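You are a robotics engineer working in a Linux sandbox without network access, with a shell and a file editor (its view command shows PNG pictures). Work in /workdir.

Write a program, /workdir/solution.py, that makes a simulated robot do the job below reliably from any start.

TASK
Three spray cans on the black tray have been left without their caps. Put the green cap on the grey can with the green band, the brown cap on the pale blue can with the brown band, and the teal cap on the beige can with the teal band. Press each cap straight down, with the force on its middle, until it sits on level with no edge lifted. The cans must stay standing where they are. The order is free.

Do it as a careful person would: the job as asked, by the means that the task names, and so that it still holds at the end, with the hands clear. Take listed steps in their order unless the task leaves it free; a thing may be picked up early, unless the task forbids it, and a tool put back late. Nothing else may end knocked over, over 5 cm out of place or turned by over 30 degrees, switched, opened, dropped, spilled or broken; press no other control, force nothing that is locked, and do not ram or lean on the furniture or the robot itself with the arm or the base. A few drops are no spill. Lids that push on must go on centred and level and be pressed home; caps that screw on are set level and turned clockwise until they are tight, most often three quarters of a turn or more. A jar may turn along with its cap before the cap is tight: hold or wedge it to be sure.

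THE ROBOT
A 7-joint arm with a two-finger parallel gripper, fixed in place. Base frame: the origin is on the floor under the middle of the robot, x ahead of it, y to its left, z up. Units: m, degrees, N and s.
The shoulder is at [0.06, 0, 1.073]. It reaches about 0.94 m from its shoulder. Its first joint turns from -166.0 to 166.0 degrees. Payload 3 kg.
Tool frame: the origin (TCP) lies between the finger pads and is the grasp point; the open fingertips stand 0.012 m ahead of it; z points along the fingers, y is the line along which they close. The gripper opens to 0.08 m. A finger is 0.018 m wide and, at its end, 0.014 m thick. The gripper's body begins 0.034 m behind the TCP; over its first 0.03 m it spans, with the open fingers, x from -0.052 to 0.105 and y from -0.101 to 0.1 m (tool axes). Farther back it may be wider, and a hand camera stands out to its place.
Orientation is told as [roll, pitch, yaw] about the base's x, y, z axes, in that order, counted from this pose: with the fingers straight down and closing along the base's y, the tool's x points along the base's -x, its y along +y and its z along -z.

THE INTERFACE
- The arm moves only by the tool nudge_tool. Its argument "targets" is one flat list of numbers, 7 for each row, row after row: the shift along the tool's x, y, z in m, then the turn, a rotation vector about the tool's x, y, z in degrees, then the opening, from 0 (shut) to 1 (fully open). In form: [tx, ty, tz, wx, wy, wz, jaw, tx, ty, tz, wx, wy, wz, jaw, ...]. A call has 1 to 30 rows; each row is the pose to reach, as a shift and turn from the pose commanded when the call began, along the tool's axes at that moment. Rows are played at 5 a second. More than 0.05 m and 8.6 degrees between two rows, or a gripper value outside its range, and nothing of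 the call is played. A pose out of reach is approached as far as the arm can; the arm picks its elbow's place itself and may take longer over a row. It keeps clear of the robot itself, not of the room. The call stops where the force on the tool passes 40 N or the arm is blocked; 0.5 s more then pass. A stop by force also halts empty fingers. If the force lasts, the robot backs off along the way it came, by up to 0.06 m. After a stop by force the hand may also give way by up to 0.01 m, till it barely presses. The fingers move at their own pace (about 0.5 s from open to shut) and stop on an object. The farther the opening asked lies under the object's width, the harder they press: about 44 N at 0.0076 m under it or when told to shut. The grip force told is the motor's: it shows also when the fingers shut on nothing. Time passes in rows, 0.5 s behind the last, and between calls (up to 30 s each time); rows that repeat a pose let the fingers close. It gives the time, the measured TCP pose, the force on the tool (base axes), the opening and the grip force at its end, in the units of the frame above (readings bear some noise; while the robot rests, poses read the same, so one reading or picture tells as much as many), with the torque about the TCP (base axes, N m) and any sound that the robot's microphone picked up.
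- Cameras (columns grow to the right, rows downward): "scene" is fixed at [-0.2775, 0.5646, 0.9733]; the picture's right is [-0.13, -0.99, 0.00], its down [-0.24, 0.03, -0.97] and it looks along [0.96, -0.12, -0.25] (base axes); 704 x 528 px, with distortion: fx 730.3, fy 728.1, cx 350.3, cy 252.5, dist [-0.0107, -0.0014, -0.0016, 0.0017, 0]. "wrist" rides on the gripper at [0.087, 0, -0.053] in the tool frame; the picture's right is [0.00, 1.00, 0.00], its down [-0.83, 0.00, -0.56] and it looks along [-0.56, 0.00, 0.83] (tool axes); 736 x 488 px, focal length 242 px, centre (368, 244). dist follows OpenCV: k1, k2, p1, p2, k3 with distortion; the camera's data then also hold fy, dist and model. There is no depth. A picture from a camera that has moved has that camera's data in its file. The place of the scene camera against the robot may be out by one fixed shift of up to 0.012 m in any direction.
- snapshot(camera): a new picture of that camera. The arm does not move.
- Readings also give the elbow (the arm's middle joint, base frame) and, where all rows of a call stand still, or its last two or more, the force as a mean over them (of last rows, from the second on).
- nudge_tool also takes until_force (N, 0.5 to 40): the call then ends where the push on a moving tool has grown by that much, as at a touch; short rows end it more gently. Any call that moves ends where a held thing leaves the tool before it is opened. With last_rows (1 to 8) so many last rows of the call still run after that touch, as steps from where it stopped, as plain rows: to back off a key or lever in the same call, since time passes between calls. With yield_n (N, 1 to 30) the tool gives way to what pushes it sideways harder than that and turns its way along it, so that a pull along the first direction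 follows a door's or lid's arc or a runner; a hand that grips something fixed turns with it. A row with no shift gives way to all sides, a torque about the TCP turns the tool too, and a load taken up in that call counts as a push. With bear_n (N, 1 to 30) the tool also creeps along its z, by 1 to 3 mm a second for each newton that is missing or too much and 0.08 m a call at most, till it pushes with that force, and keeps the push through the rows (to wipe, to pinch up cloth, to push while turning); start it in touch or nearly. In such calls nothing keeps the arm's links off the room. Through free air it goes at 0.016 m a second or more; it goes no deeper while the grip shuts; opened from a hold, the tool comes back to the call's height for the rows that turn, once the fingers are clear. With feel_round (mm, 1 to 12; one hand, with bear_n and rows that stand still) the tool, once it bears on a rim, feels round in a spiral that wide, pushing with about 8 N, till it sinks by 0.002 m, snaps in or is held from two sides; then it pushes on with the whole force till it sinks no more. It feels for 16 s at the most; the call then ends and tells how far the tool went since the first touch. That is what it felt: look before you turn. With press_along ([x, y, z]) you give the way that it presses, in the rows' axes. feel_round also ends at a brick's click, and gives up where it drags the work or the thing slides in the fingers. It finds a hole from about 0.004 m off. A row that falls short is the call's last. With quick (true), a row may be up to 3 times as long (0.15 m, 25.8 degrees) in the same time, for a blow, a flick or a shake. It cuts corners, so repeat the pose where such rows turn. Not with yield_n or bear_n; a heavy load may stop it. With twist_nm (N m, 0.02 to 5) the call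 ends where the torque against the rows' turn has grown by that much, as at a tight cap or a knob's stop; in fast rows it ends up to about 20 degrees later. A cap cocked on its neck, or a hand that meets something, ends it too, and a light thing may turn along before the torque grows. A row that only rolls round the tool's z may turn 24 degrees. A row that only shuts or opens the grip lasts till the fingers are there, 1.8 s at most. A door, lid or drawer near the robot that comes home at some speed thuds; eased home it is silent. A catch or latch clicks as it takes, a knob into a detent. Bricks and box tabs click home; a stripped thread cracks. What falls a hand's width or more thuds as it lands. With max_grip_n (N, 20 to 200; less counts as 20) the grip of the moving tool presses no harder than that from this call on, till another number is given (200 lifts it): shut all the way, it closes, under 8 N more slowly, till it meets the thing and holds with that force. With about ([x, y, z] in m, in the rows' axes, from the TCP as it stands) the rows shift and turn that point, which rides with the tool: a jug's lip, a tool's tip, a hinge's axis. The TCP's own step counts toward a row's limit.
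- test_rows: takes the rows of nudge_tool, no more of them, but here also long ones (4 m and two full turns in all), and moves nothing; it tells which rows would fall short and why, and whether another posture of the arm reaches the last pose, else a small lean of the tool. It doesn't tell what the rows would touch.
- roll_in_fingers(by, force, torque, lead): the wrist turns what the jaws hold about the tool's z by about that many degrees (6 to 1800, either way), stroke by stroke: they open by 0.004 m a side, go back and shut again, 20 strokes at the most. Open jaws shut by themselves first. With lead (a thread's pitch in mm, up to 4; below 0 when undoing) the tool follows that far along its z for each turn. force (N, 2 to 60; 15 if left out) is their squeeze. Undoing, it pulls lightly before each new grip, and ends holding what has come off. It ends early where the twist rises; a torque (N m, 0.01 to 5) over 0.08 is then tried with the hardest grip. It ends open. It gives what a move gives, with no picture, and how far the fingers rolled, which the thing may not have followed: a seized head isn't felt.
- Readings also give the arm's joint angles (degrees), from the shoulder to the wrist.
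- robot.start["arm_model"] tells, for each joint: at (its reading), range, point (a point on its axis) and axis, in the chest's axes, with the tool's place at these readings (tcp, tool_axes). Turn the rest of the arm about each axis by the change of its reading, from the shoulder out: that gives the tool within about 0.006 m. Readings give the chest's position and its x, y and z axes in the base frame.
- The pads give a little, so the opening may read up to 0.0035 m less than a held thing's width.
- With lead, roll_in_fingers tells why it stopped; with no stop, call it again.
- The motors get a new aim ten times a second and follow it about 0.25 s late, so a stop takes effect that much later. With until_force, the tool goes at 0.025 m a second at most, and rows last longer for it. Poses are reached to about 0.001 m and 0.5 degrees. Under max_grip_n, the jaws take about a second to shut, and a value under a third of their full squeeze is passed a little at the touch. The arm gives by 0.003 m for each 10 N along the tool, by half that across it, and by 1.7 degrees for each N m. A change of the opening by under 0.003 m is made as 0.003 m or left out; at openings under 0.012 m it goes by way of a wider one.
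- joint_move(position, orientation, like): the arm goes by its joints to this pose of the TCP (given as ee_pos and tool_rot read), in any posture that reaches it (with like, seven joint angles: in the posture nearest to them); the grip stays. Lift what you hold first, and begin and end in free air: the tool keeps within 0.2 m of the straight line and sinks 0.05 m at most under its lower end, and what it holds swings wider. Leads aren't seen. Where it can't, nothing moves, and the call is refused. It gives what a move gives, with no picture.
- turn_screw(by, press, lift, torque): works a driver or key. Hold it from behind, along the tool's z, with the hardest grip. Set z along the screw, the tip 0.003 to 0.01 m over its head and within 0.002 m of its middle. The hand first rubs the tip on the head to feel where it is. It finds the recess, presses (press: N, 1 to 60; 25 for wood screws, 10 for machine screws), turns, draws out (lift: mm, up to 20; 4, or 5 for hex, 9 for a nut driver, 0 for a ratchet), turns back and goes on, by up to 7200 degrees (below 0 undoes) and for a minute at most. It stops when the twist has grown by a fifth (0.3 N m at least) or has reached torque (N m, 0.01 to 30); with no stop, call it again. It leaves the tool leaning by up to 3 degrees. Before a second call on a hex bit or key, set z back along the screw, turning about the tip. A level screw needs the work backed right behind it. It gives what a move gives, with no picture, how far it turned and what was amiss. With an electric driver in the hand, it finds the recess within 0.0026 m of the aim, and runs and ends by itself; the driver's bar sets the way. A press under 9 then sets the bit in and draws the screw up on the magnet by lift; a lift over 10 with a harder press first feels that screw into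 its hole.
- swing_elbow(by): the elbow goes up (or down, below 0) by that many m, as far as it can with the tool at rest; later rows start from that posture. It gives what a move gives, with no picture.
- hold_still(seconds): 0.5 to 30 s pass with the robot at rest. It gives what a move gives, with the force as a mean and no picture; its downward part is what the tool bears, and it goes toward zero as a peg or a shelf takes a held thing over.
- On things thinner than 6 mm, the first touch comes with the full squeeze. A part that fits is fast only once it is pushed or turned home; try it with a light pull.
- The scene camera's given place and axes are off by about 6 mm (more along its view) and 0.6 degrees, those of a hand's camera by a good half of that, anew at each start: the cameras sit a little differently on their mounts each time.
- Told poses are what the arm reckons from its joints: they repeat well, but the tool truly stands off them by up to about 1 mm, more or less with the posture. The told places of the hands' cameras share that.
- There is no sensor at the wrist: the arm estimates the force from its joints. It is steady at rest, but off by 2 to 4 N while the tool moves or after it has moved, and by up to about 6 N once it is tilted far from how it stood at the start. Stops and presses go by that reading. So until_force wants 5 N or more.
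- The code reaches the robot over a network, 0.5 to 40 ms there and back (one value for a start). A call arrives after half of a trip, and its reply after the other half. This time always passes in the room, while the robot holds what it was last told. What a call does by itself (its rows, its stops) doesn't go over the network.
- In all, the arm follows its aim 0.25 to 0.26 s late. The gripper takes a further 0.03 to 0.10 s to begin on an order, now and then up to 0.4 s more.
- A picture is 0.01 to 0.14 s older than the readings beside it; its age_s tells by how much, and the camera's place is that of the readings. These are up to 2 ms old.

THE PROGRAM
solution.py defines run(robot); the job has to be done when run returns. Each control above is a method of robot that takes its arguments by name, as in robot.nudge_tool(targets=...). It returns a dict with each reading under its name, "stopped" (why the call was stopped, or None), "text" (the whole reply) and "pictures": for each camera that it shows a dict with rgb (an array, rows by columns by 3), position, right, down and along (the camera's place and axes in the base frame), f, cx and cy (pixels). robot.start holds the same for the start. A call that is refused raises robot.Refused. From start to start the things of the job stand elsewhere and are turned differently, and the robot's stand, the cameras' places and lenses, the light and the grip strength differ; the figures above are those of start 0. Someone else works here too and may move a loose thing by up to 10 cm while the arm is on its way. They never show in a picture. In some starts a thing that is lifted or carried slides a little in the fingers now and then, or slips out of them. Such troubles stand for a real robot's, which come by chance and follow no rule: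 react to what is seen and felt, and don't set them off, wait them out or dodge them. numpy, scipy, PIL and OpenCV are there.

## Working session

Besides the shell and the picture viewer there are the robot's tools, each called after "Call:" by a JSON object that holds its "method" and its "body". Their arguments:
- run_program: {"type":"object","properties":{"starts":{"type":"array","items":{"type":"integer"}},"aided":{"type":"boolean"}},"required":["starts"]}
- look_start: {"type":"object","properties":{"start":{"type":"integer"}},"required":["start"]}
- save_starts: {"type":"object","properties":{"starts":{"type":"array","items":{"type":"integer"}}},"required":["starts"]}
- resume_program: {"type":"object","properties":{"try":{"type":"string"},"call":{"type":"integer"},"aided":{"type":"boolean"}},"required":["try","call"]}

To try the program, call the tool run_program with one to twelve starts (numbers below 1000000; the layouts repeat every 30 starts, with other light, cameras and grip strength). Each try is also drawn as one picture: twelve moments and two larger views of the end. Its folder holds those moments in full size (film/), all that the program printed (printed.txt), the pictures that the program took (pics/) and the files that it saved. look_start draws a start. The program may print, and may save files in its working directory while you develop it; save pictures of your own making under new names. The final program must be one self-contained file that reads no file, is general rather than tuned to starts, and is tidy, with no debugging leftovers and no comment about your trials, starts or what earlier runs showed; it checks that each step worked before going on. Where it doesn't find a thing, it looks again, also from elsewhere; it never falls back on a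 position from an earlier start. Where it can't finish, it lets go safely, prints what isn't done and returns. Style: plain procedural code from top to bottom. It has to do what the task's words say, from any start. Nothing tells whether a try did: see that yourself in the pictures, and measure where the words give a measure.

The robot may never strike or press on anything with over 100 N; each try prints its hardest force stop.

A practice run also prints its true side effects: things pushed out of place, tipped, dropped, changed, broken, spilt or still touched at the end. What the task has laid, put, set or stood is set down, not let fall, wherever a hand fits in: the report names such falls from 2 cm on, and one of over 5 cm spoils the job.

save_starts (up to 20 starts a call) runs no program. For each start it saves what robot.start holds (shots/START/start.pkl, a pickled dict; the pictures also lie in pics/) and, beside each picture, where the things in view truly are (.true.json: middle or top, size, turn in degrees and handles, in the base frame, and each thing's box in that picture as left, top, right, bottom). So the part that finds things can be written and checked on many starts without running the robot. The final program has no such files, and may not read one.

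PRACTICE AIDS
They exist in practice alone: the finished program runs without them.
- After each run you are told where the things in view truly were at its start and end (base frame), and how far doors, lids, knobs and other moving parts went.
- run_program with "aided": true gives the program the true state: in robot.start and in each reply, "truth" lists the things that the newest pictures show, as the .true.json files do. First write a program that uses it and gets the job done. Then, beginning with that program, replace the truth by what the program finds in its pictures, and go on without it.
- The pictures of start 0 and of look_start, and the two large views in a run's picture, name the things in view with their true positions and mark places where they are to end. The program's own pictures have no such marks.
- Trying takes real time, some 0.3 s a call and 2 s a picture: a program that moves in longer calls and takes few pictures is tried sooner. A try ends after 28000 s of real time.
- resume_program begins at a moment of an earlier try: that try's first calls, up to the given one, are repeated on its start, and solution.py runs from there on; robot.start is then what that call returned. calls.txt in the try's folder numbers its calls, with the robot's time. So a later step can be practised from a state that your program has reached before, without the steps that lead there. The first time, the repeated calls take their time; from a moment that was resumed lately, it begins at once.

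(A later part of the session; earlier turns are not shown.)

```bash
cd /workdir; cat dev/m7.py; cat dev/xlog.py
```

```text
# ---------------------------------------------------------------- surveying

def must(stopped):
    """A move that was to run to its end."""
    if stopped:
        raise Trouble(stopped)


def safe_height():
    return tray.floor + TALLEST + 0.065


def rise():
    """Go straight up till hand and cap are above all things on the tray."""
    missing = safe_height() - pose_now()[2]
    if missing > 0.005:
        must(shift(missing * UP, step=0.03))


def view_from(back, left, yaw, pitch, height):
    """Look with the camera over a place, which is told from the tray's middle along its axes."""
    angles = (bearing(tray.middle) + yaw, pitch, 0)
    place = tray.middle + (back, left, 0) @ tray_axes() - tool_axes(angles) @ LENS_PLACE
    must(move(within_reach(np.r_[place[:2], height], angles)))
    return hide_held_cap(look())


def search_tray():
    """Look round from high up till the tray is found roughly; returns the views of it."""
    must(shift(max(SEARCH_HEIGHT - pose_now()[2], 0) * UP, step=0.03))
    for bearings in ((50, 15), (-20, -55), (85, 120)):
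        views = []
        for angle in bearings:
            must(move(np.r_[(ARM_ROOT + 0.45 * heading(angle))[:2], SEARCH_HEIGHT, angle, 5, 0]))
            views.append(look())
        if find_tray(views) > 0.12:
            views += [view_from(*spot, SEARCH_HEIGHT - 0.04) for spot in HIGH_VIEWS]
            if find_tray(views) > 0.2:
                return views
    tray.middle = None
    raise Trouble("the black tray was not found")


def seat_of(name, axes=UP):
    """The middle of a cap that rests on its can; of a slanted one, where it is let go to settle there."""
    lift = (RADIUS[name] + 0.025) * np.linalg.norm(axes[..., :2], axis=-1, keepdims=True)
    return scene.cans[name] + (tray.floor + SHOULDER[name] + REST + lift) * UP + CAP_HEIGHT[name] / 2 * axes


def take_stock(views):
    """Renew, from views all round, all that is known of the things on the tray."""
    first, rim = scene.room is None, (rim_outline, None, tray.middle)
    if first:
        fit_outlines(views, [rim], calibrate=True, windows=(14, 8, 4))
    scene.caps, scene.cans, scene.loose, things = {}, {}, set(), [rim]
    for name in NAMES:
        place, score = best_place(can_score(views, name), RADIUS[name])
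        if score < 0.25:
            continue
        scene.cans[name] = place
        things.append((can_outline, name, place))
        if name in scene.done or (scene.held and scene.held.name == name):
            continue
        place, score = best_place(cap_score(views, name), RADIUS[name])
        if vote(views, [name, "lit"], seat_of(name) + ring(0.01, CAP_HEIGHT[name] / 3)).mean() > 0.7:
            scene.loose.add(name)
        elif score > 0.4:
            scene.caps[name] = SimpleNamespace(middle=place, axis=UP)
            things.append((cap_outline, name, place))
    if not scene.cans:
        raise Trouble("no can was found")
    fit_outlines(views, things, calibrate=first, windows=(6, 3, 2))
    for name, cap in scene.caps.items():
        scene.caps[name] = find_lie(views, name, cap.middle)
    scene.room = room_around(map_heights(views))


def survey():
    """Look at the tray from all round, each time from slightly other places."""
    if scene.room is None:
        jitter, views = np.zeros(4), search_tray()
    else:
        rise()
        jitter = random.uniform(-1, 1, 4) * (0.025, 0.025, 10, 0)
        views = [view_from(*spot + jitter, safe_height() + 0.15) for spot in HIGH_VIEWS]
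    take_stock(views + [view_from(*spot + jitter, safe_height()) for spot in LOW_VIEWS])


def measure_held_cap(view):
    """Find how the cap sits in the hand."""
    held = scene.held
    if arm.reading["gripper_width"] < RADIUS[held.name]:
        raise Trouble(f"the {held.name} cap has left the hand")
    guess = ([view], held.name, view.place + view.axes @ (held.middle * (1, 0, 1)), view.axes @ held.axis, view.axes)
    middle, axis, quality = fit_cap(*guess, (0.012, 0.003, 0.012), (0, 0, 0))
    if quality < 0.38:
        turned = fit_cap(*guess, (0.025, 0.003, 0.025), (8, 70, 0))
        if turned[2] > max(quality + 0.03, 0.3):
            middle, axis, quality = turned
    if quality < 0.1:
        raise Trouble(f"the {held.name} cap is not seen well in the hand")
    held.middle, held.axis = (middle - view.place) @ view.axes, axis @ view.axes


def check_places(view):
    """No known cap or can may be missing from a view, and nothing may stand where the floor was free."""
    floor = tray_grid(-RIM_WIDTH) + tray.floor * UP
    pixels, rays = project(view, floor), np.linspace(floor, lens_pose(view)[0], 50)
    free = at_points(room_with(scene.caps, scene.done | scene.loose), rays).min(0) > 0.008
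    free &= read(view.open, pixels) > 0.99
    level = np.median(read(view.value, pixels)[free]) if free.any() else 0
    coloured = np.ptp(view.rgb, axis=2) > 8 + 0.16 * view.value
    foreign = np.float32(coloured | (view.value > 45 + 2 * level))
    for name in scene.loose:
        foreign *= getattr(view, name) < 0.5
    if ndimage.binary_opening(free & (read(foreign, pixels) > 0.9), disc_of(0.009)).any():
        raise Trouble("something has been moved on the tray")

    things = [(f"{name} cap", cap.middle + ring(0.5 * RADIUS[name], 0.012)) for name, cap in scene.caps.items()]
    things += [(f"can for the {name} cap", place + ring(0.6 * RADIUS[name], tray.floor + SHOULDER[name] - 0.02))
               for name, place in scene.cans.items()]
    bare = np.float32((view.value < 15 + 1.3 * level) & (np.ptp(view.rgb, axis=2) < 4 + 0.1 * view.value))
    for label, points in things:
        pixels = project(view, points)
        seen = read(view.open, pixels) > 0.99
        if seen.mean() > 0.5 and read(bare, pixels)[seen].mean() > 0.5:
            raise Trouble(f"the {label} is no longer in its place")


def checked_look():
    """A new view, which has to agree with what is known."""
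    view = look()
    if scene.held:
        measure_held_cap(view)
    check_places(hide_held_cap(view))
    return view


# ---------------------------------------------------------------- taking a cap

def hover(pose):
    """Go over all things to above a pose, into the posture from which the arm comes down into it."""
    top = shifted(pose[None], max(safe_height() - pose[2], 0) * UP, parts=10)[0]
    rise()
    must(move(top))
    if abs(pose_now()[6] - top[6]) > 1:
        arm.reading = arm.robot.joint_move(position=top[:3].tolist(), orientation=top[5:2:-1].tolist(),
                                           like=joint_angles(top).tolist())
        must(arm.reading["stopped"])


def find_loose_cap(view, name):
    """Measure anew a cap that stands near its known place; returns how far it is from there."""
    cap = scene.caps[name]
    middle, _, quality = fit_cap([view], name, cap.middle, cap.axis, np.eye(3), (0.025, 0.025, 0), (0, 0, 0))
    if quality < 0.15:
        raise Trouble(f"the {name} cap is not where it was expected")
    way, cap.middle = middle - cap.middle, middle
    return np.linalg.norm(way)


def approach(step, stop):
    """Come down, with checks on the way, to a height above a step's pose; returns the rest of the way."""
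    name = step.name
    hover(step.pose)
    set_jaws(step.opening)
    for height in (0.13, stop):
        if pose_now()[2] > step.pose[2] + height:
            checked_look()
            must(move(step.pose + height * np.eye(7)[2], until_force=8))
    view = checked_look()
    if find_loose_cap(view, name) > 0.006:
        raise Trouble(f"the {name} cap has moved")
    rest = step.pose[:3] + scene.caps[name].middle - step.middle - view.place
    poses = shifted(np.r_[view.place, step.pose[3:6], pose_now()[6]][None], rest, parts=2)
    if step.way is not None:
        poses = np.vstack([poses, shifted(poses, step.way, parts=4)])
    others = {other: cap for other, cap in scene.caps.items() if other != name}
    room = clearance(room_with(others, scene.done | scene.loose), poses, step.opening, limits=False).min()
    if room < LEAST_ROOM - 0.002:
        raise Trouble(f"there is too little room at the {name} cap")
    return rest


def drag(step):
    """Slide a cap over the tray with a fingertip on its top."""
    must(shift(approach(step, 0.03) + 0.007 * UP, until_force=8))
    if not shift(-0.014 * UP, step=0.002, until_force=5):
        raise Trouble(f"the finger did not meet the {step.name} cap")
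    must(shift(-0.002 * UP))
    stopped = shift(step.way, step=0.004, until_force=10)
    must(shift(0.04 * UP) or stopped)
    scene.caps[step.name].middle = scene.caps[step.name].middle + step.way
    find_loose_cap(look(), step.name)


def pick(step):
    """Grip a cap and lift it."""
    name = step.name
    must(shift(approach(step, 0.04), step=0.005, until_force=8))
    set_jaws(0, max_grip_n=20)
    if abs(arm.reading["gripper_width"] - 2 * RADIUS[name]) > 0.006:
        set_jaws(step.opening)
        raise Trouble(f"the jaws did not close on the {name} cap")
    axes = tool_axes(step.pose[3:6])
    del scene.caps[name]
    scene.held = SimpleNamespace(name=name, middle=(step.middle - step.pose[:3]) @ axes * (1, 0, 1),
                                 axis=unit(step.axis @ axes * (1, 0.5, 1)), tries=0)
    arm.snapped = False
    rise()


# ---------------------------------------------------------------- putting a cap on

def roomiest(room, poses, opening, costs):
    """Of some poses, one with room enough, a low cost and a yaw near the present one."""
    rooms = clearance(room, poses, opening)
    costs = costs + risk(rooms - 0.004) + 0.002 * abs(poses[:, 3] - pose_now()[3])
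    if rooms.max() < LEAST_ROOM:
        raise Trouble("there is no room over the can")
    return poses[np.where(rooms < LEAST_ROOM, np.inf, costs).argmin()]


def setting_pose():
    """The pose in which the held cap rests on its can: level, unless the hand cannot lean so far."""
    held, room = scene.held, room_with(scene.caps, scene.done | scene.loose)
    level = frame_of(tool_axes(pose_now()[3:6]) @ held.axis).T @ tool_axes(pose_now()[3:6])
    turns, slants = (part.ravel() for part in np.mgrid[0:360:5, -40:41:5])
    axes = (Rotation.from_rotvec(np.outer(turns, UP), degrees=True).as_matrix() @ level
            @ Rotation.from_rotvec(np.outer(slants, (0, 1, 0)), degrees=True).as_matrix())
    seats = seat_of(held.name, axes @ held.axis)
    beside = at_points(room, seats + CAP_HEIGHT[held.name] / 2 * axes @ held.axis) - RADIUS[held.name]
    return roomiest(room, make_poses(seats - axes @ held.middle, axes), 2 * RADIUS[held.name] + GRIP_PLAY,
                    abs(slants) + risk(beside) * (slants != 0))


def confirm_can(view, name):
    """Check that a can's outline is where it should be."""
    place = scene.cans[name].copy()
    share = fit_outlines([view], [(can_outline, name, place)], windows=(12, 4, 2))[0]
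    if share > 0.2 and np.linalg.norm(place - scene.cans[name]) > 0.006:
        raise Trouble(f"the can for the {name} cap has moved")


def set_on_can():
    """Carry the held cap over its can, lower it till it rests there and let go."""
    name = scene.held.name
    checked_look()
    hover(setting_pose())
    confirm_can(checked_look(), name)
    for _ in range(4):
        pose = setting_pose()
        if abs(pose[3] - pose_now()[3]) > 3:
            hover(pose)
        must(move(pose + 0.045 * np.eye(7)[2], step=0.015))
        axis = tool_axes(pose[3:6]) @ scene.held.axis
        view = checked_look()
        rest = seat_of(name, axis) - view.place - view.axes @ scene.held.middle
        if np.linalg.norm(rest[:2]) < 0.005 and axis @ view.axes @ scene.held.axis > np.cos(np.radians(4)):
            break
    else:
        raise Trouble(f"the {name} cap does not stay put in the hand")
    # The cap passes the things next to the can on the side that has the most room.
    asides = np.vstack([ring(0.007), np.zeros(3)])
    rooms = at_points(scene.room, seat_of(name) + asides) - RADIUS[name]
    aside = asides[np.argmax(np.minimum(rooms, 0.015) - 0.1 * np.linalg.norm(asides, axis=1))]
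    must(shift(rest * (1, 1, 0) + aside))
    must(shift((rest[2] + 0.018) * UP, step=0.004, until_force=5))
    must(shift(-aside, step=0.004))
    shift(-0.019 * UP, step=0.004, until_force=5)
    if pose_now()[2] > view.place[2] + rest[2] + 0.008:
        raise Trouble(f"the {name} cap did not reach its seat")
    set_jaws(2 * RADIUS[name] + GRIP_PLAY)
    scene.held = None
    scene.loose.add(name)
    must(shift(0.045 * UP))


def set_on_tray():
    """Put the held cap down on a free part of the tray."""
    pose = plan_put_down(room_with(scene.caps, scene.done | scene.loose), scene.held)
    hover(pose)
    must(move(pose + 0.02 * np.eye(7)[2], until_force=8))
    shift(-0.024 * UP, step=0.004, until_force=5)
    set_jaws(2 * RADIUS[scene.held.name] + GRIP_PLAY)
    scene.held = None
    must(shift(0.04 * UP, step=0.008))


def find_cap_on_can(name):
    """Measure a cap that sits on its can; returns it, whether it is level and centred, and the view."""
    view = checked_look()
    middle, axis, quality = fit_cap([view], name, seat_of(name), UP, np.eye(3), (0.018, 0.018, 0.01), (35, 35, 0))
    if quality < 0.25:
        raise Trouble(f"the {name} cap is not seen on its can")
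    level = axis[2] > np.cos(np.radians(7)) and np.linalg.norm((middle - seat_of(name))[:2]) < 0.005
    return SimpleNamespace(middle=middle, axis=axis), level, view


def push_home():
    """From a touch, press down in small steps till the snap, and let off again the same way."""
    touch, way, beyond = pose_now()[:3], np.zeros(3), 0
    for _ in range(30):
        step = -0.0015 * UP - 0.4 * (pose_now()[:3] - touch) * (1, 1, 0)
        if shift(step):
            return
        way, beyond = way + step, beyond + arm.snapped
        if beyond > 2 or arm.reading["force"][2] > 36:
            break
    must(shift(-way, step=0.004))


def press(name):
    """Press a cap home with the shut fingertips on the middle of its top, or note that it sits askew."""
    top = seat_of(name) + CAP_HEIGHT[name] / 2 * UP
    yaws, leans = np.meshgrid(pose_now()[3] - bearing(top) + np.arange(0, 360, 10), np.arange(-18, 19, 6))
    values = np.c_[yaws.ravel(), leans.ravel(), np.zeros((yaws.size, 3))]
    room = room_with(scene.caps, scene.done | scene.loose - {name})
    pose = roomiest(room, touch_poses(top, values), 0, 0.1 * abs(values[:, 1]))
    if abs(pose[3] - pose_now()[3]) > 3 or np.linalg.norm((pose - pose_now())[:2]) > 0.03:
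        hover(pose)
    must(move(pose + 0.04 * np.eye(7)[2], step=0.015))
    cap, level, view = find_cap_on_can(name)
    if not level:
        scene.loose.remove(name)
        scene.caps[name] = cap
        return
    set_jaws(0)
    must(shift(pose[:3] + (cap.middle - seat_of(name)) * (0.5, 0.5, 0) + 0.01 * UP - view.place, until_force=8))
    if not shift(-0.018 * UP, step=0.002, until_force=5):
        raise Trouble(f"the fingers did not meet the {name} cap")
    push_home()
    must(shift(0.04 * UP))
    set_jaws(FULL_OPENING)
    if not (arm.snapped and find_cap_on_can(name)[1]):
        raise Trouble(f"the {name} cap did not go home")
    scene.loose.remove(name)
    scene.done.add(name)


# ---------------------------------------------------------------- the job

def work():
    """Put on all caps that the last survey found."""
    plan, half_blind = [], bool(scene.held)
    for _ in range(40):
        if scene.held:
            if scene.held.name not in scene.cans:
                raise Trouble(f"the can for the {scene.held.name} cap was not found")
            scene.held.tries += 1
            if scene.held.tries > 2 or scene.held.axis[2] > 0.1:
                return set_on_tray()
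            set_on_can()
        elif scene.loose:
            press(min(scene.loose))
        elif scene.caps and not half_blind:
            if not plan or set(scene.caps) != {step.name for step in plan} or np.linalg.norm(
                    scene.caps[plan[0].name].middle - plan[0].middle) > 0.004:
                plan = plan_steps()
            if not plan:
                raise Trouble("no cap can be reached")
            step = plan.pop(0)
            (pick if step.way is None else drag)(step)
        else:
            return


def back_off():
    """Rise from wherever a step ended, and find out whether the hand still holds its cap."""
    for _ in range(3):
        if tray.middle is not None and pose_now()[2] < safe_height() - 0.005:
            shift((safe_height() - pose_now()[2]) * UP)
    play(np.zeros((3, 6)))
    if arm.reading["gripper_width"] < 0.03:
        scene.held = None
    if not scene.held:
        set_jaws(FULL_OPENING)


def run(robot):
    arm.robot, arm.reading = robot, robot.start
    for _ in range(12):
        try:
            survey()
            work()
        except (Trouble, robot.Refused) as trouble:
            print("Looking again:", trouble)
        back_off()
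        if len(scene.done) == len(NAMES):
            return
    for name in NAMES:
        if name not in scene.done:
            print(f"Not done: the {name} cap is not pressed onto its can.")


# ---- dev tracing
import sys, pickle, time, traceback
LOG=[]; TR=open('trace.txt','w')
import builtins
def note(*a): TR.write(' '.join(map(str,a))+'\n'); TR.flush()
import copy
STATES=[]; ROOMS={}
def state():
    if scene.room is not None and id(scene.room) not in ROOMS: ROOMS[id(scene.room)]=(scene.room,np.float16(scene.room))
    return copy.deepcopy((dict(vars(scene),room=id(scene.room)),vars(tray),vars(camera)))
def mm(x): return str((np.asarray(x)*1000).round(1).tolist()).replace(' ','')
def look():
    s=arm.robot.snapshot(camera="wrist"); LOG.append((arm.reading,s)); STATES.append(state()); note('  look',len(LOG)-1)
    return make_view(s["pictures"]["wrist"], arm.reading["gripper_width"])
def tru(n):
    for t in LOG[-1][1].get('truth',[]):
        if t['name']=={'green':'foot spray can','brown':'sheen spray can','teal':'dry shampoo can'}[n]+' cap': return t
def terr(r,n):
    t=tru(n); return ' | err %s tilt %.1f true %s'%(mm(r[0]-t['centre']),np.degrees(np.arccos(min(r[1][2],1))),t['tilt']) if t else ''
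def wrap(name,after=None,before=None):
    f=globals()[name]
    def g(*a,**k):
        if before: note(name,before(*a,**k))
        r=f(*a,**k)
        if after: note('  '+name,after(r,*a,**k))
        return r
    globals()[name]=g
def sdesc(st): return '%s %s r%.0f %s'%(st.name,'' if st.way is None else mm((tray_axes()@st.way)[:2]),st.room*1000,np.round(st.pose[3:]-[tray.yaw,0,0,0]).astype(int).tolist())
wrap('pick',before=sdesc); wrap('drag',before=sdesc); wrap('press',before=lambda n:n); wrap('set_on_can',before=lambda:scene.held.name); wrap('back_off',before=lambda:'')
wrap('fit_cap',lambda r,v,n,m,a,fr,*_:'%s d%s tilt%.1f q%.2f'%(n,mm((r[0]-m)@fr),np.degrees(np.arccos(min(r[1]@a,1))),r[2])+terr(r,n))
wrap('best_place',lambda r,*a:'%.2f'%r[1]); wrap('find_tray',lambda r,*a:'%.2f floor %.3f'%(r,tray.floor))
wrap('survey',lambda r,*a:'floor %.4f cam %s caps %s cans %s loose %s'%(tray.floor,mm(camera.error),{n:mm(p.middle) for n,p in scene.caps.items()},{n:mm(p[:2]) for n,p in scene.cans.items()},scene.loose))
wrap('play',lambda r,rows,**k:'%d %s F%s w%.4f %s %s'%(len(rows),mm(arm.reading['ee_pos']),str(arm.reading['force']).replace(' ',''),arm.reading['gripper_width'],(r or '')[:70],[l for l in arm.reading['text'].split('\n') if 'heard' in l] or ''))
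wrap('set_on_tray',lambda r:str(pose_now().round(2).tolist())); wrap('find_lie',lambda r,v,n,p:'%s %s true %s'%(n,r.axis.round(2),(tru(n) or {}).get('tilt')))
wrap('plan_steps',lambda r:'; '.join(map(sdesc,r)))
_cl=clearance
def clearance(room,poses,*a,**k):
    r=_cl(room,poses,*a,**k)
    if sys._getframe(1).f_code.co_name=='approach': note('  room',mm(r),'q7',poses[:,6].round(1),'stretch',posture(poses).stretch.round(4))
    return r
def print(*a): note('!!',*a); builtins.print(*a)
_fo=fit_outlines
def fit_outlines(views,things,**k):
    p=things[-1][2].copy(); r=_fo(views,things,**k); note('  fit_outlines',r.round(2),mm(things[-1][2]-p)); return r
_run=run
def run(robot):
    t0=time.process_time()
    try: _run(robot)
    finally:
        note('cpu',time.process_time()-t0); pickle.dump(LOG,open('log.pkl','wb')); pickle.dump((STATES,{k:v[1] for k,v in ROOMS.items()}),open('states.pkl','wb'))
```

```bash
cd /workdir; dev/mk.sh dev/xlog.py; ls runs | tail -20; cat dev/br.sh dev/mk.sh dev/e.py dev/rp.py
```

```text
019_start75
019_start76
019_start77
019_start78
019_start79
019_start80
019_start81
019_start82
020_start83
020_start84
020_start85
020_start86
020_start87
020_start88
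020_start89
021_start82
021_start86
022_start82
023_start82
024_start88
#!/bin/bash
# brief trace: plans, steps, troubles with the last look
awk '/^  look/ {l=$2} /^!!/ {print "  [look " l "] " substr($0,4,110); next} /plan_steps/ {print substr($0,1,260)} /^(pick|drag)/ {printf "%s %s %s; ", $1,$2,($3 ~ /^r/ ? $3 : $3 $4)} /^(set_on|press)/ {printf "%s; ",$1} /^  room/ {printf "%s ", $2} /thud|click/ {print "  [look " l "]" substr($0,1,200)} /^cpu/ {print $0}' $1/trace.txt
#!/bin/bash
# mk.sh [extra files] : concatenates modules into solution.py
cd /workdir; cat dev/m[0-9].py "$@" > solution.py; cat dev/m[0-9].py > dev/sol.py; python -m py_compile solution.py
def sub(f,a,b,n=1):
    f='/workdir/dev/'+f; s=open(f).read(); assert a in s,(f,a); open(f,'w').write(s.replace(a,b,n))
def between(f,a,b,new):
    f='/workdir/dev/'+f; s=open(f).read(); i=s.index(a); j=s.index(b,i+1) if b else len(s); open(f,'w').write(s[:i]+new+s[j:])
# replay helpers on logged pictures
from d import *
from types import SimpleNamespace as NS
class Run:
    def __init__(s,name):
        s.L=pickle.load(open(f'/workdir/runs/{name}/log.pkl','rb')); s.name=name
        S.camera.gain=None; S.camera.error=np.zeros(6); S.scene.room=None; S.scene.held=None; S.scene.done=set(); S.scene.loose=set()
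    def view(s,i):
        S.arm.reading=s.L[i][0]
        return S.make_view(s.L[i][1]['pictures']['wrist'],s.L[i][0]['gripper_width'])
    def restore(s,i):
        import copy
        if not hasattr(s,'ST'): s.ST,s.ROOMS=pickle.load(open(f'/workdir/runs/{s.name}/states.pkl','rb'))
        a,b,c=copy.deepcopy(s.ST[i]); vars(S.scene).update(a); vars(S.tray).update(b); vars(S.camera).update(c)
        S.scene.room=np.float32(s.ROOMS[a['room']]) if a['room'] in s.ROOMS else None
        return s.view(i)
    def first(s,n=12):
        V=[s.view(i) for i in range(n)]; S.find_tray(V[:n-7]); S.take_stock(V); return V
    def tru(s,i,name):
        for j in sorted(range(len(s.L)),key=lambda j:abs(j-i)):
            for t in s.L[j][1].get('truth',[]):
                if t['name']==name: return t
    def hold(s,i,name):
        v=s.view(i); t=s.tru(i,CAN[name]+' cap'); S.scene.held=NS(name=name,middle=(t['centre']-v.place)@v.axes,axis=S.UP@v.axes*(1,0,1)); 
        S.scene.held.axis=S.unit(S.scene.held.axis); S.measure_held_cap(v)
_bp=S.best_place; SC=[]
def bp(*a):
    r=_bp(*a); SC.append(round(float(r[1]),2)); return r
S.best_place=bp
def show(r,i):
    print('  scores',SC[:],'caps',list(S.scene.caps),'loose',S.scene.loose,'can err',{n:((p-r.tru(i,CAN[n])['centre'])[:2]*1000).round(1).tolist() for n,p in S.scene.cans.items()}); SC.clear()
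def draw_change(v):
    floor = S.tray_grid(-S.RIM_WIDTH) + S.tray.floor * S.UP
    rays = np.linspace(floor, S.lens_pose(v)[0], 50)
    free = S.at_points(S.room_with(S.scene.caps, S.scene.done | S.scene.loose), rays).min(0) > 0.008
    px=S.project(v,floor); free&=S.read(v.open,px)>.99; lev=np.median(S.read(v.value,px)[free]); lit=S.read(v.open*((v.value > 45+2*lev) | (np.ptp(v.rgb, axis=2) > 8+.16*v.value)),px)>.9
    im=np.uint8(np.clip(v.rgb*1.6,0,255)).copy()
    for p in px[free&~lit][::3]: cv2.circle(im,tuple(p.astype(int)),0,(0,90,200))
    for p in px[free&lit]: cv2.circle(im,tuple(p.astype(int)),1,(255,0,0))
    return im
def draw_cap(im,v,n,m,a,col,s=1,off=(0,0)):
    F=S.frame_of(a); R,h=S.RADIUS[n],S.CAP_HEIGHT[n]/2
    for r,z in ((R,-h),(R,h-S.BEVEL),(R-S.BEVEL,h)):
        for p in (S.project(v,m+S.ring(r,z,60)@F.T)-off+.5)*s-.5: cv2.circle(im,tuple(np.int32(p.round())),1,col,-1)
```

Call:
{"method": "resume_program", "body": {"try": "runs/021_start82", "call": 92, "aided": true}}

```text
start 82: the program ran to its end; ended at 562 s after 214 calls; force stops 0; side effects: none; picture: runs/025_start82/film.png
truly, at the start (base frame, m): foot spray can middle [0.338, 0.594, 0.649], turned -166.0 degrees; sheen spray can middle [0.412, 0.387, 0.644], turned 171.0 degrees; dry shampoo can middle [0.348, 0.477, 0.643], turned -2.0 degrees; dry shampoo can button middle [0.348, 0.477, 0.727], slid to -0.0 (shut 0.0, open 0.003); sheen spray can button middle [0.412, 0.387, 0.73], slid to -0.0 (shut 0.0, open 0.003); foot spray can button middle [0.338, 0.594, 0.74], slid to -0.0 (shut 0.0, open 0.003); toothbrush middle [0.282, 0.656, 0.664], turned 12.0 degrees; toothbrush middle [0.252, 0.669, 0.664], turned -60.0 degrees; dry shampoo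 can cap middle [0.428, 0.541, 0.588], turned 45.0 degrees; toothbrush middle [0.304, 0.681, 0.664], turned 85.0 degrees; dental floss box middle [0.192, 0.59, 0.583], turned 47.0 degrees; toothbrush middle [0.255, 0.701, 0.664], turned -131.0 degrees; toothbrush middle [0.287, 0.709, 0.664], turned 157.0 degrees; foam cleanser bottle pump middle [0.517, 0.65, 0.731], slid to -0.0 (shut 0.0, open 0.014); sun lotion bottle flip lid middle [0.479, 0.694, 0.747], turned to -0.0 degrees (shut 0.0, open 150.0); face mist bottle spray button middle [0.331, 0.747, 0.724], slid to -0.0 (shut 0.0, open 0.005)
truly, at the end (base frame, m): foot spray can middle [0.339, 0.593, 0.649], turned -166.0 degrees; sheen spray can middle [0.412, 0.388, 0.644], turned 171.0 degrees; dry shampoo can middle [0.348, 0.477, 0.643], turned -2.0 degrees; foot spray can cap middle [0.339, 0.593, 0.745], turned -137.0 degrees; dry shampoo can cap middle [0.348, 0.477, 0.729], turned 108.0 degrees; face mist bottle spray button middle [0.331, 0.747, 0.724], slid to -0.0 (shut 0.0, open 0.005); toothbrush middle [0.282, 0.656, 0.664], turned 12.0 degrees; sun lotion bottle flip lid middle [0.479, 0.694, 0.747], turned to -0.0 degrees (shut 0.0, open 150.0); toothbrush middle [0.304, 0.681, 0.664], turned 85.0 degrees; setting spray can cap middle [0.434, 0.726, 0.719], turned 5.0 degrees; toothbrush middle [0.252, 0.669, 0.664], turned -60.0 degrees; toothbrush middle [0.287, 0.709, 0.664], turned 157.0 degrees; foam cleanser bottle pump middle [0.517, 0.65, 0.731], slid to -0.0 (shut 0.0, open 0.014); toothbrush middle [0.255, 0.701, 0.664], turned -131.0 degrees; coffee scrub tube middle [0.383, 0.715, 0.663], turned 80.0 degrees; sheen spray can cap middle [0.412, 0.388, 0.735], turned 41.0 degrees
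truly, parts that move: dry shampoo can button slides from 0 (shut) to 3 (open) mm: -0 at the start, -0 to -0 on the way, -0 at the end; sheen spray can button slides from 0 (shut) to 3 (open) mm: -0 at the start, -0 to -0 on the way, -0 at the end; foot spray can button slides from 0 (shut) to 3 (open) mm: -0 at the start, -0 to -0 on the way, -0 at the end; foam cleanser bottle pump slides from 0 (shut) to 14 (open) mm: -0 at the start, -0 to -0 on the way, -0 at the end; sun lotion bottle flip lid turns from 0 (shut) to 150 (open) degrees: -0 at the start, -0 to -0 on the way, -0 at the end; face mist bottle spray button slides from 0 (shut) to 5 (open) mm: -0 at the start, -0 to -0 on the way, -0 at the end; body oil spray spray button slides from 0 (shut) to 5 (open) mm: -0 at the start, -0 to -0 on the way, -0 at the end; leave-in spray spray button slides from 0 (shut) to 5 (open) mm: -0 at the start, -0 to -0 on the way, -0 at the end
Looking again: stopped in row 5: the held thing left the tool; the commanded pose is now the measured one
```

```bash
cd /workdir; dev/br.sh runs/025_start82; grep -v "play\|best_place" runs/025_start82/trace.txt | cut -c1-200 | sed -n 1,140p
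```

```text
  plan_steps green  r11 [65, -20, -2, -86]; teal  r11 [-67, 20, -4, 54]; brown  r7 [-111, 24, 0, 78]
pick green r11; [11.3]   [look 14] Looking again: stopped in row 5: the held thing left the tool; the commanded pose is now the measured one
  plan_steps brown  r7 [-110, 25, 0, 77]; green  r9 [27, -19, 19, -62]; teal  r11 [-53, 20, -4, 44]
pick brown r7; [6.6] set_on_can; press; pick green r9; [9.0] set_on_can; press;   plan_steps teal  r11 [-54, 20, -4, 45]; green  r11 [-93, 12, 8, 104]
pick teal r11; [11.4] set_on_can; press; pick green r11; [11.1] set_on_can; press; cpu 97.982249837
  look 0
  look 1
  find_tray 0.20 floor 0.555
  look 2
  look 3
  look 4
  find_tray 0.33 floor 0.555
  look 5
  look 6
  look 7
  look 8
  look 9
  look 10
  look 11
  fit_outlines [0.44] [-0.2,-0.4,0.0]
  fit_outlines [0.44 0.87 0.35 0.56 0.81 0.82 0.4 ] [-0.2,1.7,0.0]
  fit_cap green d[2.4,2.0,0.0] tilt0.0 q0.30
  fit_cap green d[1.8,1.7,0.0] tilt0.0 q0.29
  fit_cap green d[3.1,0.0,0.0] tilt69.0 q0.46
  find_lie green [ 0.36 -0.93  0.  ] true None
  fit_cap brown d[-0.3,0.1,0.0] tilt0.0 q0.58
  fit_cap brown d[-0.3,0.1,0.0] tilt0.0 q0.52
  fit_cap brown d[-0.2,0.7,0.0] tilt0.0 q0.15
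  find_lie brown [0. 0. 1.] true None
  fit_cap teal d[0.2,0.0,0.0] tilt0.0 q0.34
  fit_cap teal d[-0.0,0.7,0.0] tilt0.0 q0.31
  fit_cap teal d[0.6,0.5,0.0] tilt17.6 q0.42
  find_lie teal [ 0.95 -0.3   0.  ] true None
  survey floor 0.5660 cam [0.2,0.3,-0.7,-0.0,1.9,7.6] caps {'green': '[460.5,581.6,592.0]', 'brown': '[553.7,533.0,592.0]', 'teal': '[452.2,517.9,589.0]'} cans {'green': '[338.0,594.3]', 'brown': '[41
  plan_steps green  r11 [65, -20, -2, -86]; teal  r11 [-67, 20, -4, 54]; brown  r7 [-111, 24, 0, 78]
pick green  r11 [65, -20, -2, -86]
  look 12
  look 13
  look 14
  fit_cap green d[0.1,0.5,0.0] tilt0.0 q0.35 | err [0.6,0.1,-0.0] tilt 90.0 true 90
  room [11.3] q7 [-85.5] stretch [0.6493]
!! Looking again: stopped in row 5: the held thing left the tool; the commanded pose is now the measured one
back_off 
  look 15
  look 16
  look 17
  look 18
  look 19
  look 20
  look 21
  look 22
  look 23
  look 24
  fit_outlines [0.45 0.87 0.34 0.49 0.84 0.83 0.42] [0.3,2.0,0.0]
  fit_cap green d[-1.3,1.3,0.0] tilt0.0 q0.33
  fit_cap green d[-0.6,-0.0,0.0] tilt0.0 q0.32
  fit_cap green d[-2.0,-0.7,0.0] tilt101.4 q0.53
  find_lie green [-0.2  -0.98  0.  ] true None
  fit_cap brown d[-0.0,-0.1,0.0] tilt0.0 q0.58
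  fit_cap brown d[-0.1,-0.1,0.0] tilt0.0 q0.52
  fit_cap brown d[-0.6,0.5,0.0] tilt0.0 q0.15
  find_lie brown [0. 0. 1.] true None
  fit_cap teal d[0.2,-1.2,0.0] tilt0.0 q0.31
  fit_cap teal d[0.0,-1.2,0.0] tilt0.0 q0.29
  fit_cap teal d[0.8,-1.2,0.0] tilt6.6 q0.46
  find_lie teal [ 0.99 -0.12  0.  ] true None
  survey floor 0.5660 cam [0.2,0.3,-0.7,-0.0,1.9,7.6] caps {'green': '[453.5,588.0,592.0]', 'brown': '[553.9,532.9,592.0]', 'teal': '[450.6,514.6,589.0]'} cans {'green': '[338.0,594.3]', 'brown': '[41
  plan_steps brown  r7 [-110, 25, 0, 77]; green  r9 [27, -19, 19, -62]; teal  r11 [-53, 20, -4, 44]
pick brown  r7 [-110, 25, 0, 77]
  look 25
  look 26
  look 27
  fit_cap brown d[0.2,0.8,0.0] tilt0.0 q0.52 | err [0.1,0.7,-0.0] tilt 0.0 true 0
  room [6.6] q7 [76.9] stretch [0.6774]
set_on_can brown
  look 28
  fit_cap brown d[-0.6,0.2,1.1] tilt0.0 q0.49 | err [0.0,0.6,-0.0] tilt 0.1 true 0
  look 29
  fit_cap brown d[-0.2,0.0,0.4] tilt0.0 q0.45 | err [0.9,0.4,-0.8] tilt 0.0 true 0
  fit_outlines [0.] [0.0,0.0,0.0]
  look 30
  fit_cap brown d[-0.1,-0.1,0.0] tilt0.0 q0.48 | err [0.3,0.2,-0.7] tilt 0.0 true 0
press brown
  look 31
  fit_cap brown d[1.2,-0.5,-0.5] tilt0.2 q0.43 | err [0.8,0.3,-0.5] tilt 0.2 true 0
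  look 32
  fit_cap brown d[0.8,0.1,-1.2] tilt0.4 q0.39 | err [0.3,-0.1,-0.2] tilt 0.4 true 0
pick green  r9 [27, -19, 19, -62]
  look 33
  look 34
  look 35
  fit_cap green d[0.0,0.5,0.0] tilt0.0 q0.48 | err [-0.4,0.5,-0.0] tilt 90.0 true 90
  room [9.0] q7 [-61.9] stretch [0.6555]
set_on_can green
  look 36
  fit_cap green d[-1.8,-0.3,0.6] tilt0.0 q0.58 | err [0.0,1.3,-0.3] tilt 89.9 true 90
  look 37
  fit_cap green d[0.1,-0.2,-0.2] tilt0.0 q0.55 | err [0.1,0.7,-0.1] tilt 15.0 true 15
  fit_outlines [0.] [0.0,0.0,0.0]
  look 38
  fit_cap green d[-0.1,-0.1,0.0] tilt0.0 q0.59 | err [0.1,0.2,-0.5] tilt 15.1 true 15
press green
  look 39
  fit_cap green d[-13.9,11.3,-7.5] tilt33.0 q0.56 | err [0.1,-0.3,-0.5] tilt 33.0 true 32
  plan_steps teal  r11 [-54, 20, -4, 45]; green  r11 [-93, 12, 8, 104]
pick teal  r11 [-54, 20, -4, 45]
  look 40
  look 41
  look 42
  fit_cap teal d[-0.9,-0.3,0.0] tilt0.0 q0.40 | err [-0.3,0.4,-0.0] tilt 90.0 true 90
  room [11.4] q7 [45.1] stretch [0.6666]
set_on_can teal
  look 43
  fit_cap teal d[-0.4,0.2,1.0] tilt0.0 q0.36 | err [-0.6,0.5,-0.7] tilt 89.8 true 90
  fit_cap teal d[-0.4,0.2,1.1] tilt0.0 q0.35 | err [-0.5,0.4,-0.7] tilt 89.8 true 90
  look 44
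  fit_cap teal d[-0.8,-0.0,5.0] tilt0.0 q0.45 | err [-0.0,0.3,0.1] tilt 19.9 true 22
  fit_outlines [0.18] [-0.3,-3.4,0.0]
  look 45
  fit_cap teal d[-0.5,-0.3,0.0] tilt0.0 q0.47 | err [0.1,0.2,0.2] tilt 19.9 true 22
press teal
  look 46
  fit_cap teal d[-0.3,-0.7,-0.5] tilt0.7 q0.49 | err [-0.2,0.2,-1.0] tilt 0.7 true 0
  look 47
  fit_cap teal d[-0.5,0.1,-0.9] tilt0.8 q0.49 | err [-0.4,-0.1,-0.4] tilt 0.8 true 0
pick green  r11 [-93, 12, 8, 104]
  look 48
  look 49
  fit_cap green d[-0.1,-0.0,0.0] tilt0.0 q0.36 | err [0.0,-0.3,-0.5] tilt 33.0 true 32
  room [11.1] q7 [102.5] stretch [0.5528]
set_on_can green
  look 50
  fit_cap green d[2.1,-1.5,0.1] tilt0.0 q0.31 | err [-2.0,0.7,-1.0] tilt 33.3 true 32
  fit_cap green d[1.4,-0.1,-0.1] tilt3.3 q0.46 | err [-0.5,1.0,-0.9] tilt 30.1 true 32
  look 51
  fit_cap green d[-0.4,0.0,0.1] tilt0.0 q0.43 | err [-0.4,0.8,-1.1] tilt 0.1 true 2
  fit_outlines [0.] [0.0,0.0,0.0]
  look 52
  fit_cap green d[0.2,-0.1,-0.1] tilt0.0 q0.41 | err [-0.5,0.2,-0.1] tilt 0.1 true 2
press green
  look 53
  fit_cap green d[1.5,-1.2,-1.2] tilt0.4 q0.62 | err [0.5,0.2,-1.2] tilt 0.4 true 0
  look 54
  fit_cap green d[1.7,-1.2,-2.3] tilt0.4 q0.63 | err [0.7,0.2,-1.3] tilt 0.4 true 0
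back_off 
```

View /workdir/runs/025_start82/film.png

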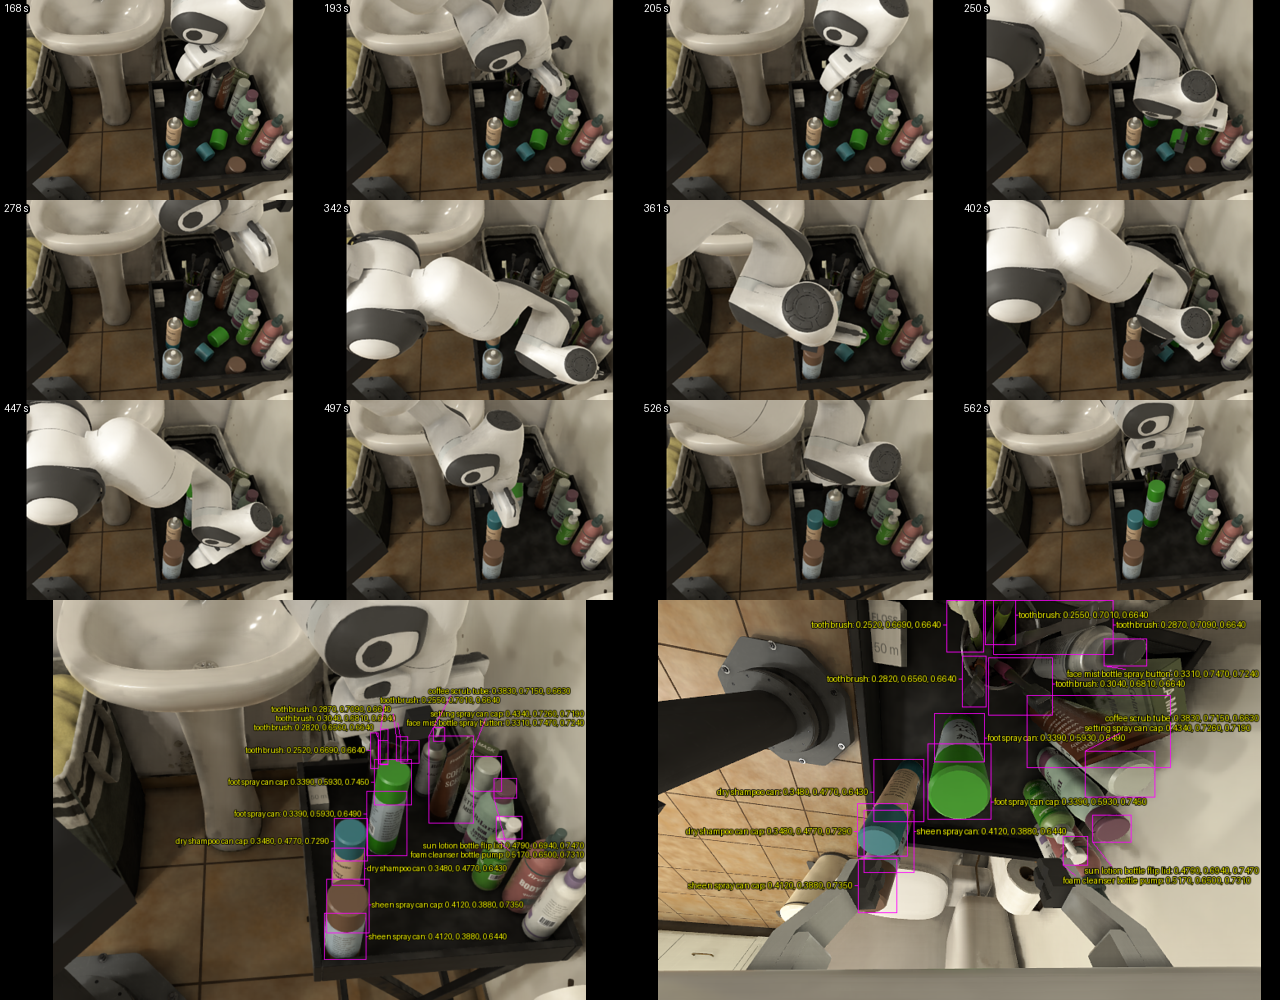

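Call:
{"method": "resume_program", "body": {"try": "runs/021_start86", "call": 89, "aided": true}}

```text
start 86: the program ran to its end; ended at 791 s after 362 calls; force stops 0; side effects: green can/cap tipped; picture: runs/026_start86/film.png
truly, at the start (base frame, m): foot spray can middle [0.655, 0.182, 0.649], turned -172.0 degrees; sheen spray can middle [0.648, 0.005, 0.644], turned 12.0 degrees; dry shampoo can middle [0.559, 0.099, 0.643], turned 21.0 degrees; sheen spray can button middle [0.648, 0.005, 0.73], slid to -0.0 (shut 0.0, open 0.003); dry shampoo can button middle [0.559, 0.099, 0.727], slid to -0.0 (shut 0.0, open 0.003)
truly, at the end (base frame, m): foot spray can middle [0.655, 0.182, 0.649], turned -172.0 degrees; sheen spray can middle [0.648, 0.005, 0.644], turned 12.0 degrees; dry shampoo can middle [0.559, 0.099, 0.643], turned 21.0 degrees; foot spray can button middle [0.655, 0.182, 0.74], slid to -0.0 (shut 0.0, open 0.003); dry shampoo can cap middle [0.559, 0.099, 0.729], turned 147.0 degrees; sheen spray can cap middle [0.648, 0.005, 0.735], turned 0.0 degrees; sun lotion bottle flip lid middle [0.829, 0.152, 0.747], turned to -0.0 degrees (shut 0.0, open 150.0); foam cleanser bottle pump middle [0.825, 0.095, 0.731], slid to -0.0 (shut 0.0, open 0.014); toothbrush middle [0.664, 0.264, 0.664], turned -33.0 degrees; setting spray can cap middle [0.82, 0.206, 0.719], turned -40.0 degrees; toothbrush middle [0.696, 0.266, 0.664], turned 40.0 degrees; face mist bottle spray button middle [0.762, 0.295, 0.724], slid to -0.0 (shut 0.0, open 0.005); toothbrush middle [0.651, 0.295, 0.664], turned -105.0 degrees; toothbrush middle [0.704, 0.298, 0.664], turned 112.0 degrees; toothbrush middle [0.676, 0.316, 0.664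], turned -176.0 degrees; body oil spray spray button middle [0.871, 0.049, 0.764], slid to -0.0 (shut 0.0, open 0.005)
truly, parts that move: sheen spray can button slides from 0 (shut) to 3 (open) mm: -0 at the start, -0 to -0 on the way, -0 at the end; dry shampoo can button slides from 0 (shut) to 3 (open) mm: -0 at the start, -0 to -0 on the way, -0 at the end; basin tap lever turns from 0 (shut) to 26 (open) degrees: -0 at the start, -0 to -0 on the way, -0 at the end; face wash bottle pump slides from 0 (shut) to 14 (open) mm: -0 at the start, -0 to -0 on the way, -0 at the end; basin tap heat collar turns from -45 (shut) to 45 (open) degrees: 0 at the start, 0 to 0 on the way, 0 at the end; foot spray can button slides from 0 (shut) to 3 (open) mm: -0 at the start, -0 to -0 on the way, -0 at the end; sun lotion bottle flip lid turns from 0 (shut) to 150 (open) degrees: -0 at the start, -0 to -0 on the way, -0 at the end; face mist bottle spray button slides from 0 (shut) to 5 (open) mm: -0 at the start, -0 to -0 on the way, -0 at the end
Looking again: no cap can be reached
Looking again: no cap can be reached
Looking again: no cap can be reached
Looking again: no cap can be reached
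Looking again: no cap can be reached
Looking again: no cap can be reached
Looking again: no cap can be reached
Looking again: no cap can be reached
Looking again: no cap can be reached
Looking again: no cap can be reached
Looking again: no cap can be reached
Looking again: no cap can be reached
Not done: the green cap is not pressed onto its can.
```

```bash
cd /workdir; dev/br.sh runs/026_start86; grep  "find_lie\|^!!\|^pick\|^set_on\|^press\|err" runs/026_start86/trace.txt | cut -c1-160 | sed -n 1,100p; cat dev/x4.py; cat dev/t28.py
```

```text
  plan_steps brown [-11.2,23.2] r12 [40, 0, 8, -45]; teal  r10 [47, 8, 0, -36]; brown  r11 [45, -5, 0, -49]
drag brown [-11.2,23.2]r12; [14.1,11.5]   plan_steps teal  r10 [47, 8, 0, -32]; brown  r11 [37, 0, 0, -37]
pick teal r10; [9.4] set_on_can; press;   plan_steps brown  r11 [37, 0, 0, -36]
pick brown r11; [11.2] set_on_can; press;   plan_steps 
  [look 31] Looking again: no cap can be reached
  plan_steps 
  [look 41] Looking again: no cap can be reached
  plan_steps 
  [look 51] Looking again: no cap can be reached
  plan_steps 
  [look 61] Looking again: no cap can be reached
  plan_steps 
  [look 71] Looking again: no cap can be reached
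  plan_steps 
  [look 81] Looking again: no cap can be reached
  plan_steps 
  [look 91] Looking again: no cap can be reached
  plan_steps 
  [look 101] Looking again: no cap can be reached
  plan_steps 
  [look 111] Looking again: no cap can be reached
  plan_steps 
  [look 121] Looking again: no cap can be reached
  plan_steps 
  [look 131] Looking again: no cap can be reached
  plan_steps 
  [look 141] Looking again: no cap can be reached
  [look 141] Not done: the green cap is not pressed onto its can.
cpu 210.030431813
  find_lie green [-0.79 -0.62  0.  ] true None
  find_lie brown [0. 0. 1.] true None
  find_lie teal [0. 0. 1.] true None
  fit_cap brown d[1.0,-0.5,0.0] tilt0.0 q0.44 | err [1.2,-0.5,0.7] tilt 0.0 true 0
  fit_cap brown d[1.6,-1.0,0.0] tilt0.0 q0.47 | err [1.6,-0.3,0.7] tilt 0.0 true 0
pick teal  r10 [47, 8, 0, -32]
  fit_cap teal d[0.8,0.7,0.0] tilt0.0 q0.56 | err [1.1,0.6,1.2] tilt 0.0 true 0
set_on_can teal
  fit_cap teal d[-0.9,0.4,0.4] tilt0.0 q0.44 | err [1.1,0.4,-0.2] tilt 0.1 true 0
  fit_cap teal d[0.3,0.3,-0.1] tilt0.0 q0.48 | err [0.7,0.7,-0.1] tilt 0.1 true 0
  fit_cap teal d[-0.2,0.3,0.0] tilt0.0 q0.44 | err [0.4,0.2,0.2] tilt 0.1 true 0
press teal
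  fit_cap teal d[0.1,1.0,-0.8] tilt0.5 q0.60 | err [1.7,0.6,-0.7] tilt 0.5 true 0
  fit_cap teal d[0.4,0.8,-2.0] tilt0.5 q0.60 | err [1.0,0.5,-0.8] tilt 0.5 true 0
pick brown  r11 [37, 0, 0, -36]
  fit_cap brown d[-0.2,0.3,0.0] tilt0.0 q0.43 | err [1.4,-0.1,0.7] tilt 0.0 true 0
set_on_can brown
  fit_cap brown d[-0.5,0.2,0.3] tilt0.0 q0.40 | err [1.1,0.8,0.4] tilt 0.1 true 0
  fit_cap brown d[0.0,0.0,-0.0] tilt0.0 q0.43 | err [1.3,-0.1,0.6] tilt 0.2 true 0
  fit_cap brown d[0.2,0.3,-0.3] tilt0.0 q0.40 | err [1.2,-0.0,0.5] tilt 0.2 true 0
press brown
  fit_cap brown d[0.0,-0.1,-0.2] tilt0.3 q0.58 | err [0.7,0.7,0.5] tilt 0.3 true 0
  fit_cap brown d[-0.1,-0.3,-0.7] tilt0.0 q0.57 | err [0.6,-0.5,1.0] tilt 0.0 true 0
!! Looking again: no cap can be reached
  find_lie green [0.78 0.62 0.  ] true None
!! Looking again: no cap can be reached
  find_lie green [0.79 0.61 0.  ] true None
!! Looking again: no cap can be reached
  find_lie green [-0.79 -0.62  0.  ] true None
!! Looking again: no cap can be reached
  find_lie green [-0.79 -0.61  0.  ] true None
!! Looking again: no cap can be reached
  find_lie green [-0.78 -0.62  0.  ] true None
!! Looking again: no cap can be reached
  find_lie green [-0.79 -0.62  0.  ] true None
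!! Looking again: no cap can be reached
  find_lie green [-0.79 -0.61  0.  ] true None
!! Looking again: no cap can be reached
  find_lie green [-0.79 -0.61  0.  ] true None
!! Looking again: no cap can be reached
  find_lie green [-0.78 -0.62  0.  ] true None
!! Looking again: no cap can be reached
  find_lie green [-0.78 -0.62  0.  ] true None
!! Looking again: no cap can be reached
  find_lie green [-0.79 -0.62  0.  ] true None
!! Looking again: no cap can be reached
!! Not done: the green cap is not pressed onto its can.

def _run(robot):
    arm.robot, arm.reading = robot, robot.start
    name='teal'
    for k in range(5):
        try:
            survey(); cap=scene.caps[name]; t=tru(name)
            if k and abs(cap.axis[2])>.9 and was_lying: break
            was_lying=abs(cap.axis[2])<.1
            others={o:c for o,c in scene.caps.items() if o!=name}
            step=plan_grip(room_with(others,set()),name,cap.middle,-cap.axis); step.axis=cap.axis
            if step.room<.002: break
            pick(step); look(); scene.held.axis=-scene.held.axis; set_on_tray(); look(); note(tru(name))
        except Trouble as e: print(e)
        back_off()
from rp import *
import time
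def test(run,last):
  r=Run(run); n=len(r.L); r.restore(min(last+1,n-1)); V=[r.view(i) for i in range(last-9,last+1)]
  for name in S.NAMES:
    t=r.tru(last,CAN[name]+' cap')
    if t['centre'][2]>.62: continue
    pl,sc=S.best_place(S.cap_score(V,name),S.RADIUS[name]); t0=time.time()
    F=S.find_lie(V,name,pl); print(run,name,'tilt',t['tilt'],'sc %.2f'%sc,[round(float(f[2]),2) for f in F],'yaw %.0f'%np.degrees(np.arctan2(F[2][1][1],F[2][1][0])),((max(F,key=lambda f:f[2])[0]-t['centre'])*1000).round(1),'%.0fs'%(time.time()-t0))
if __name__=='__main__':
  for a in sys.argv[1:]:
    run,last=a.split(':'); test(run,int(last))
```

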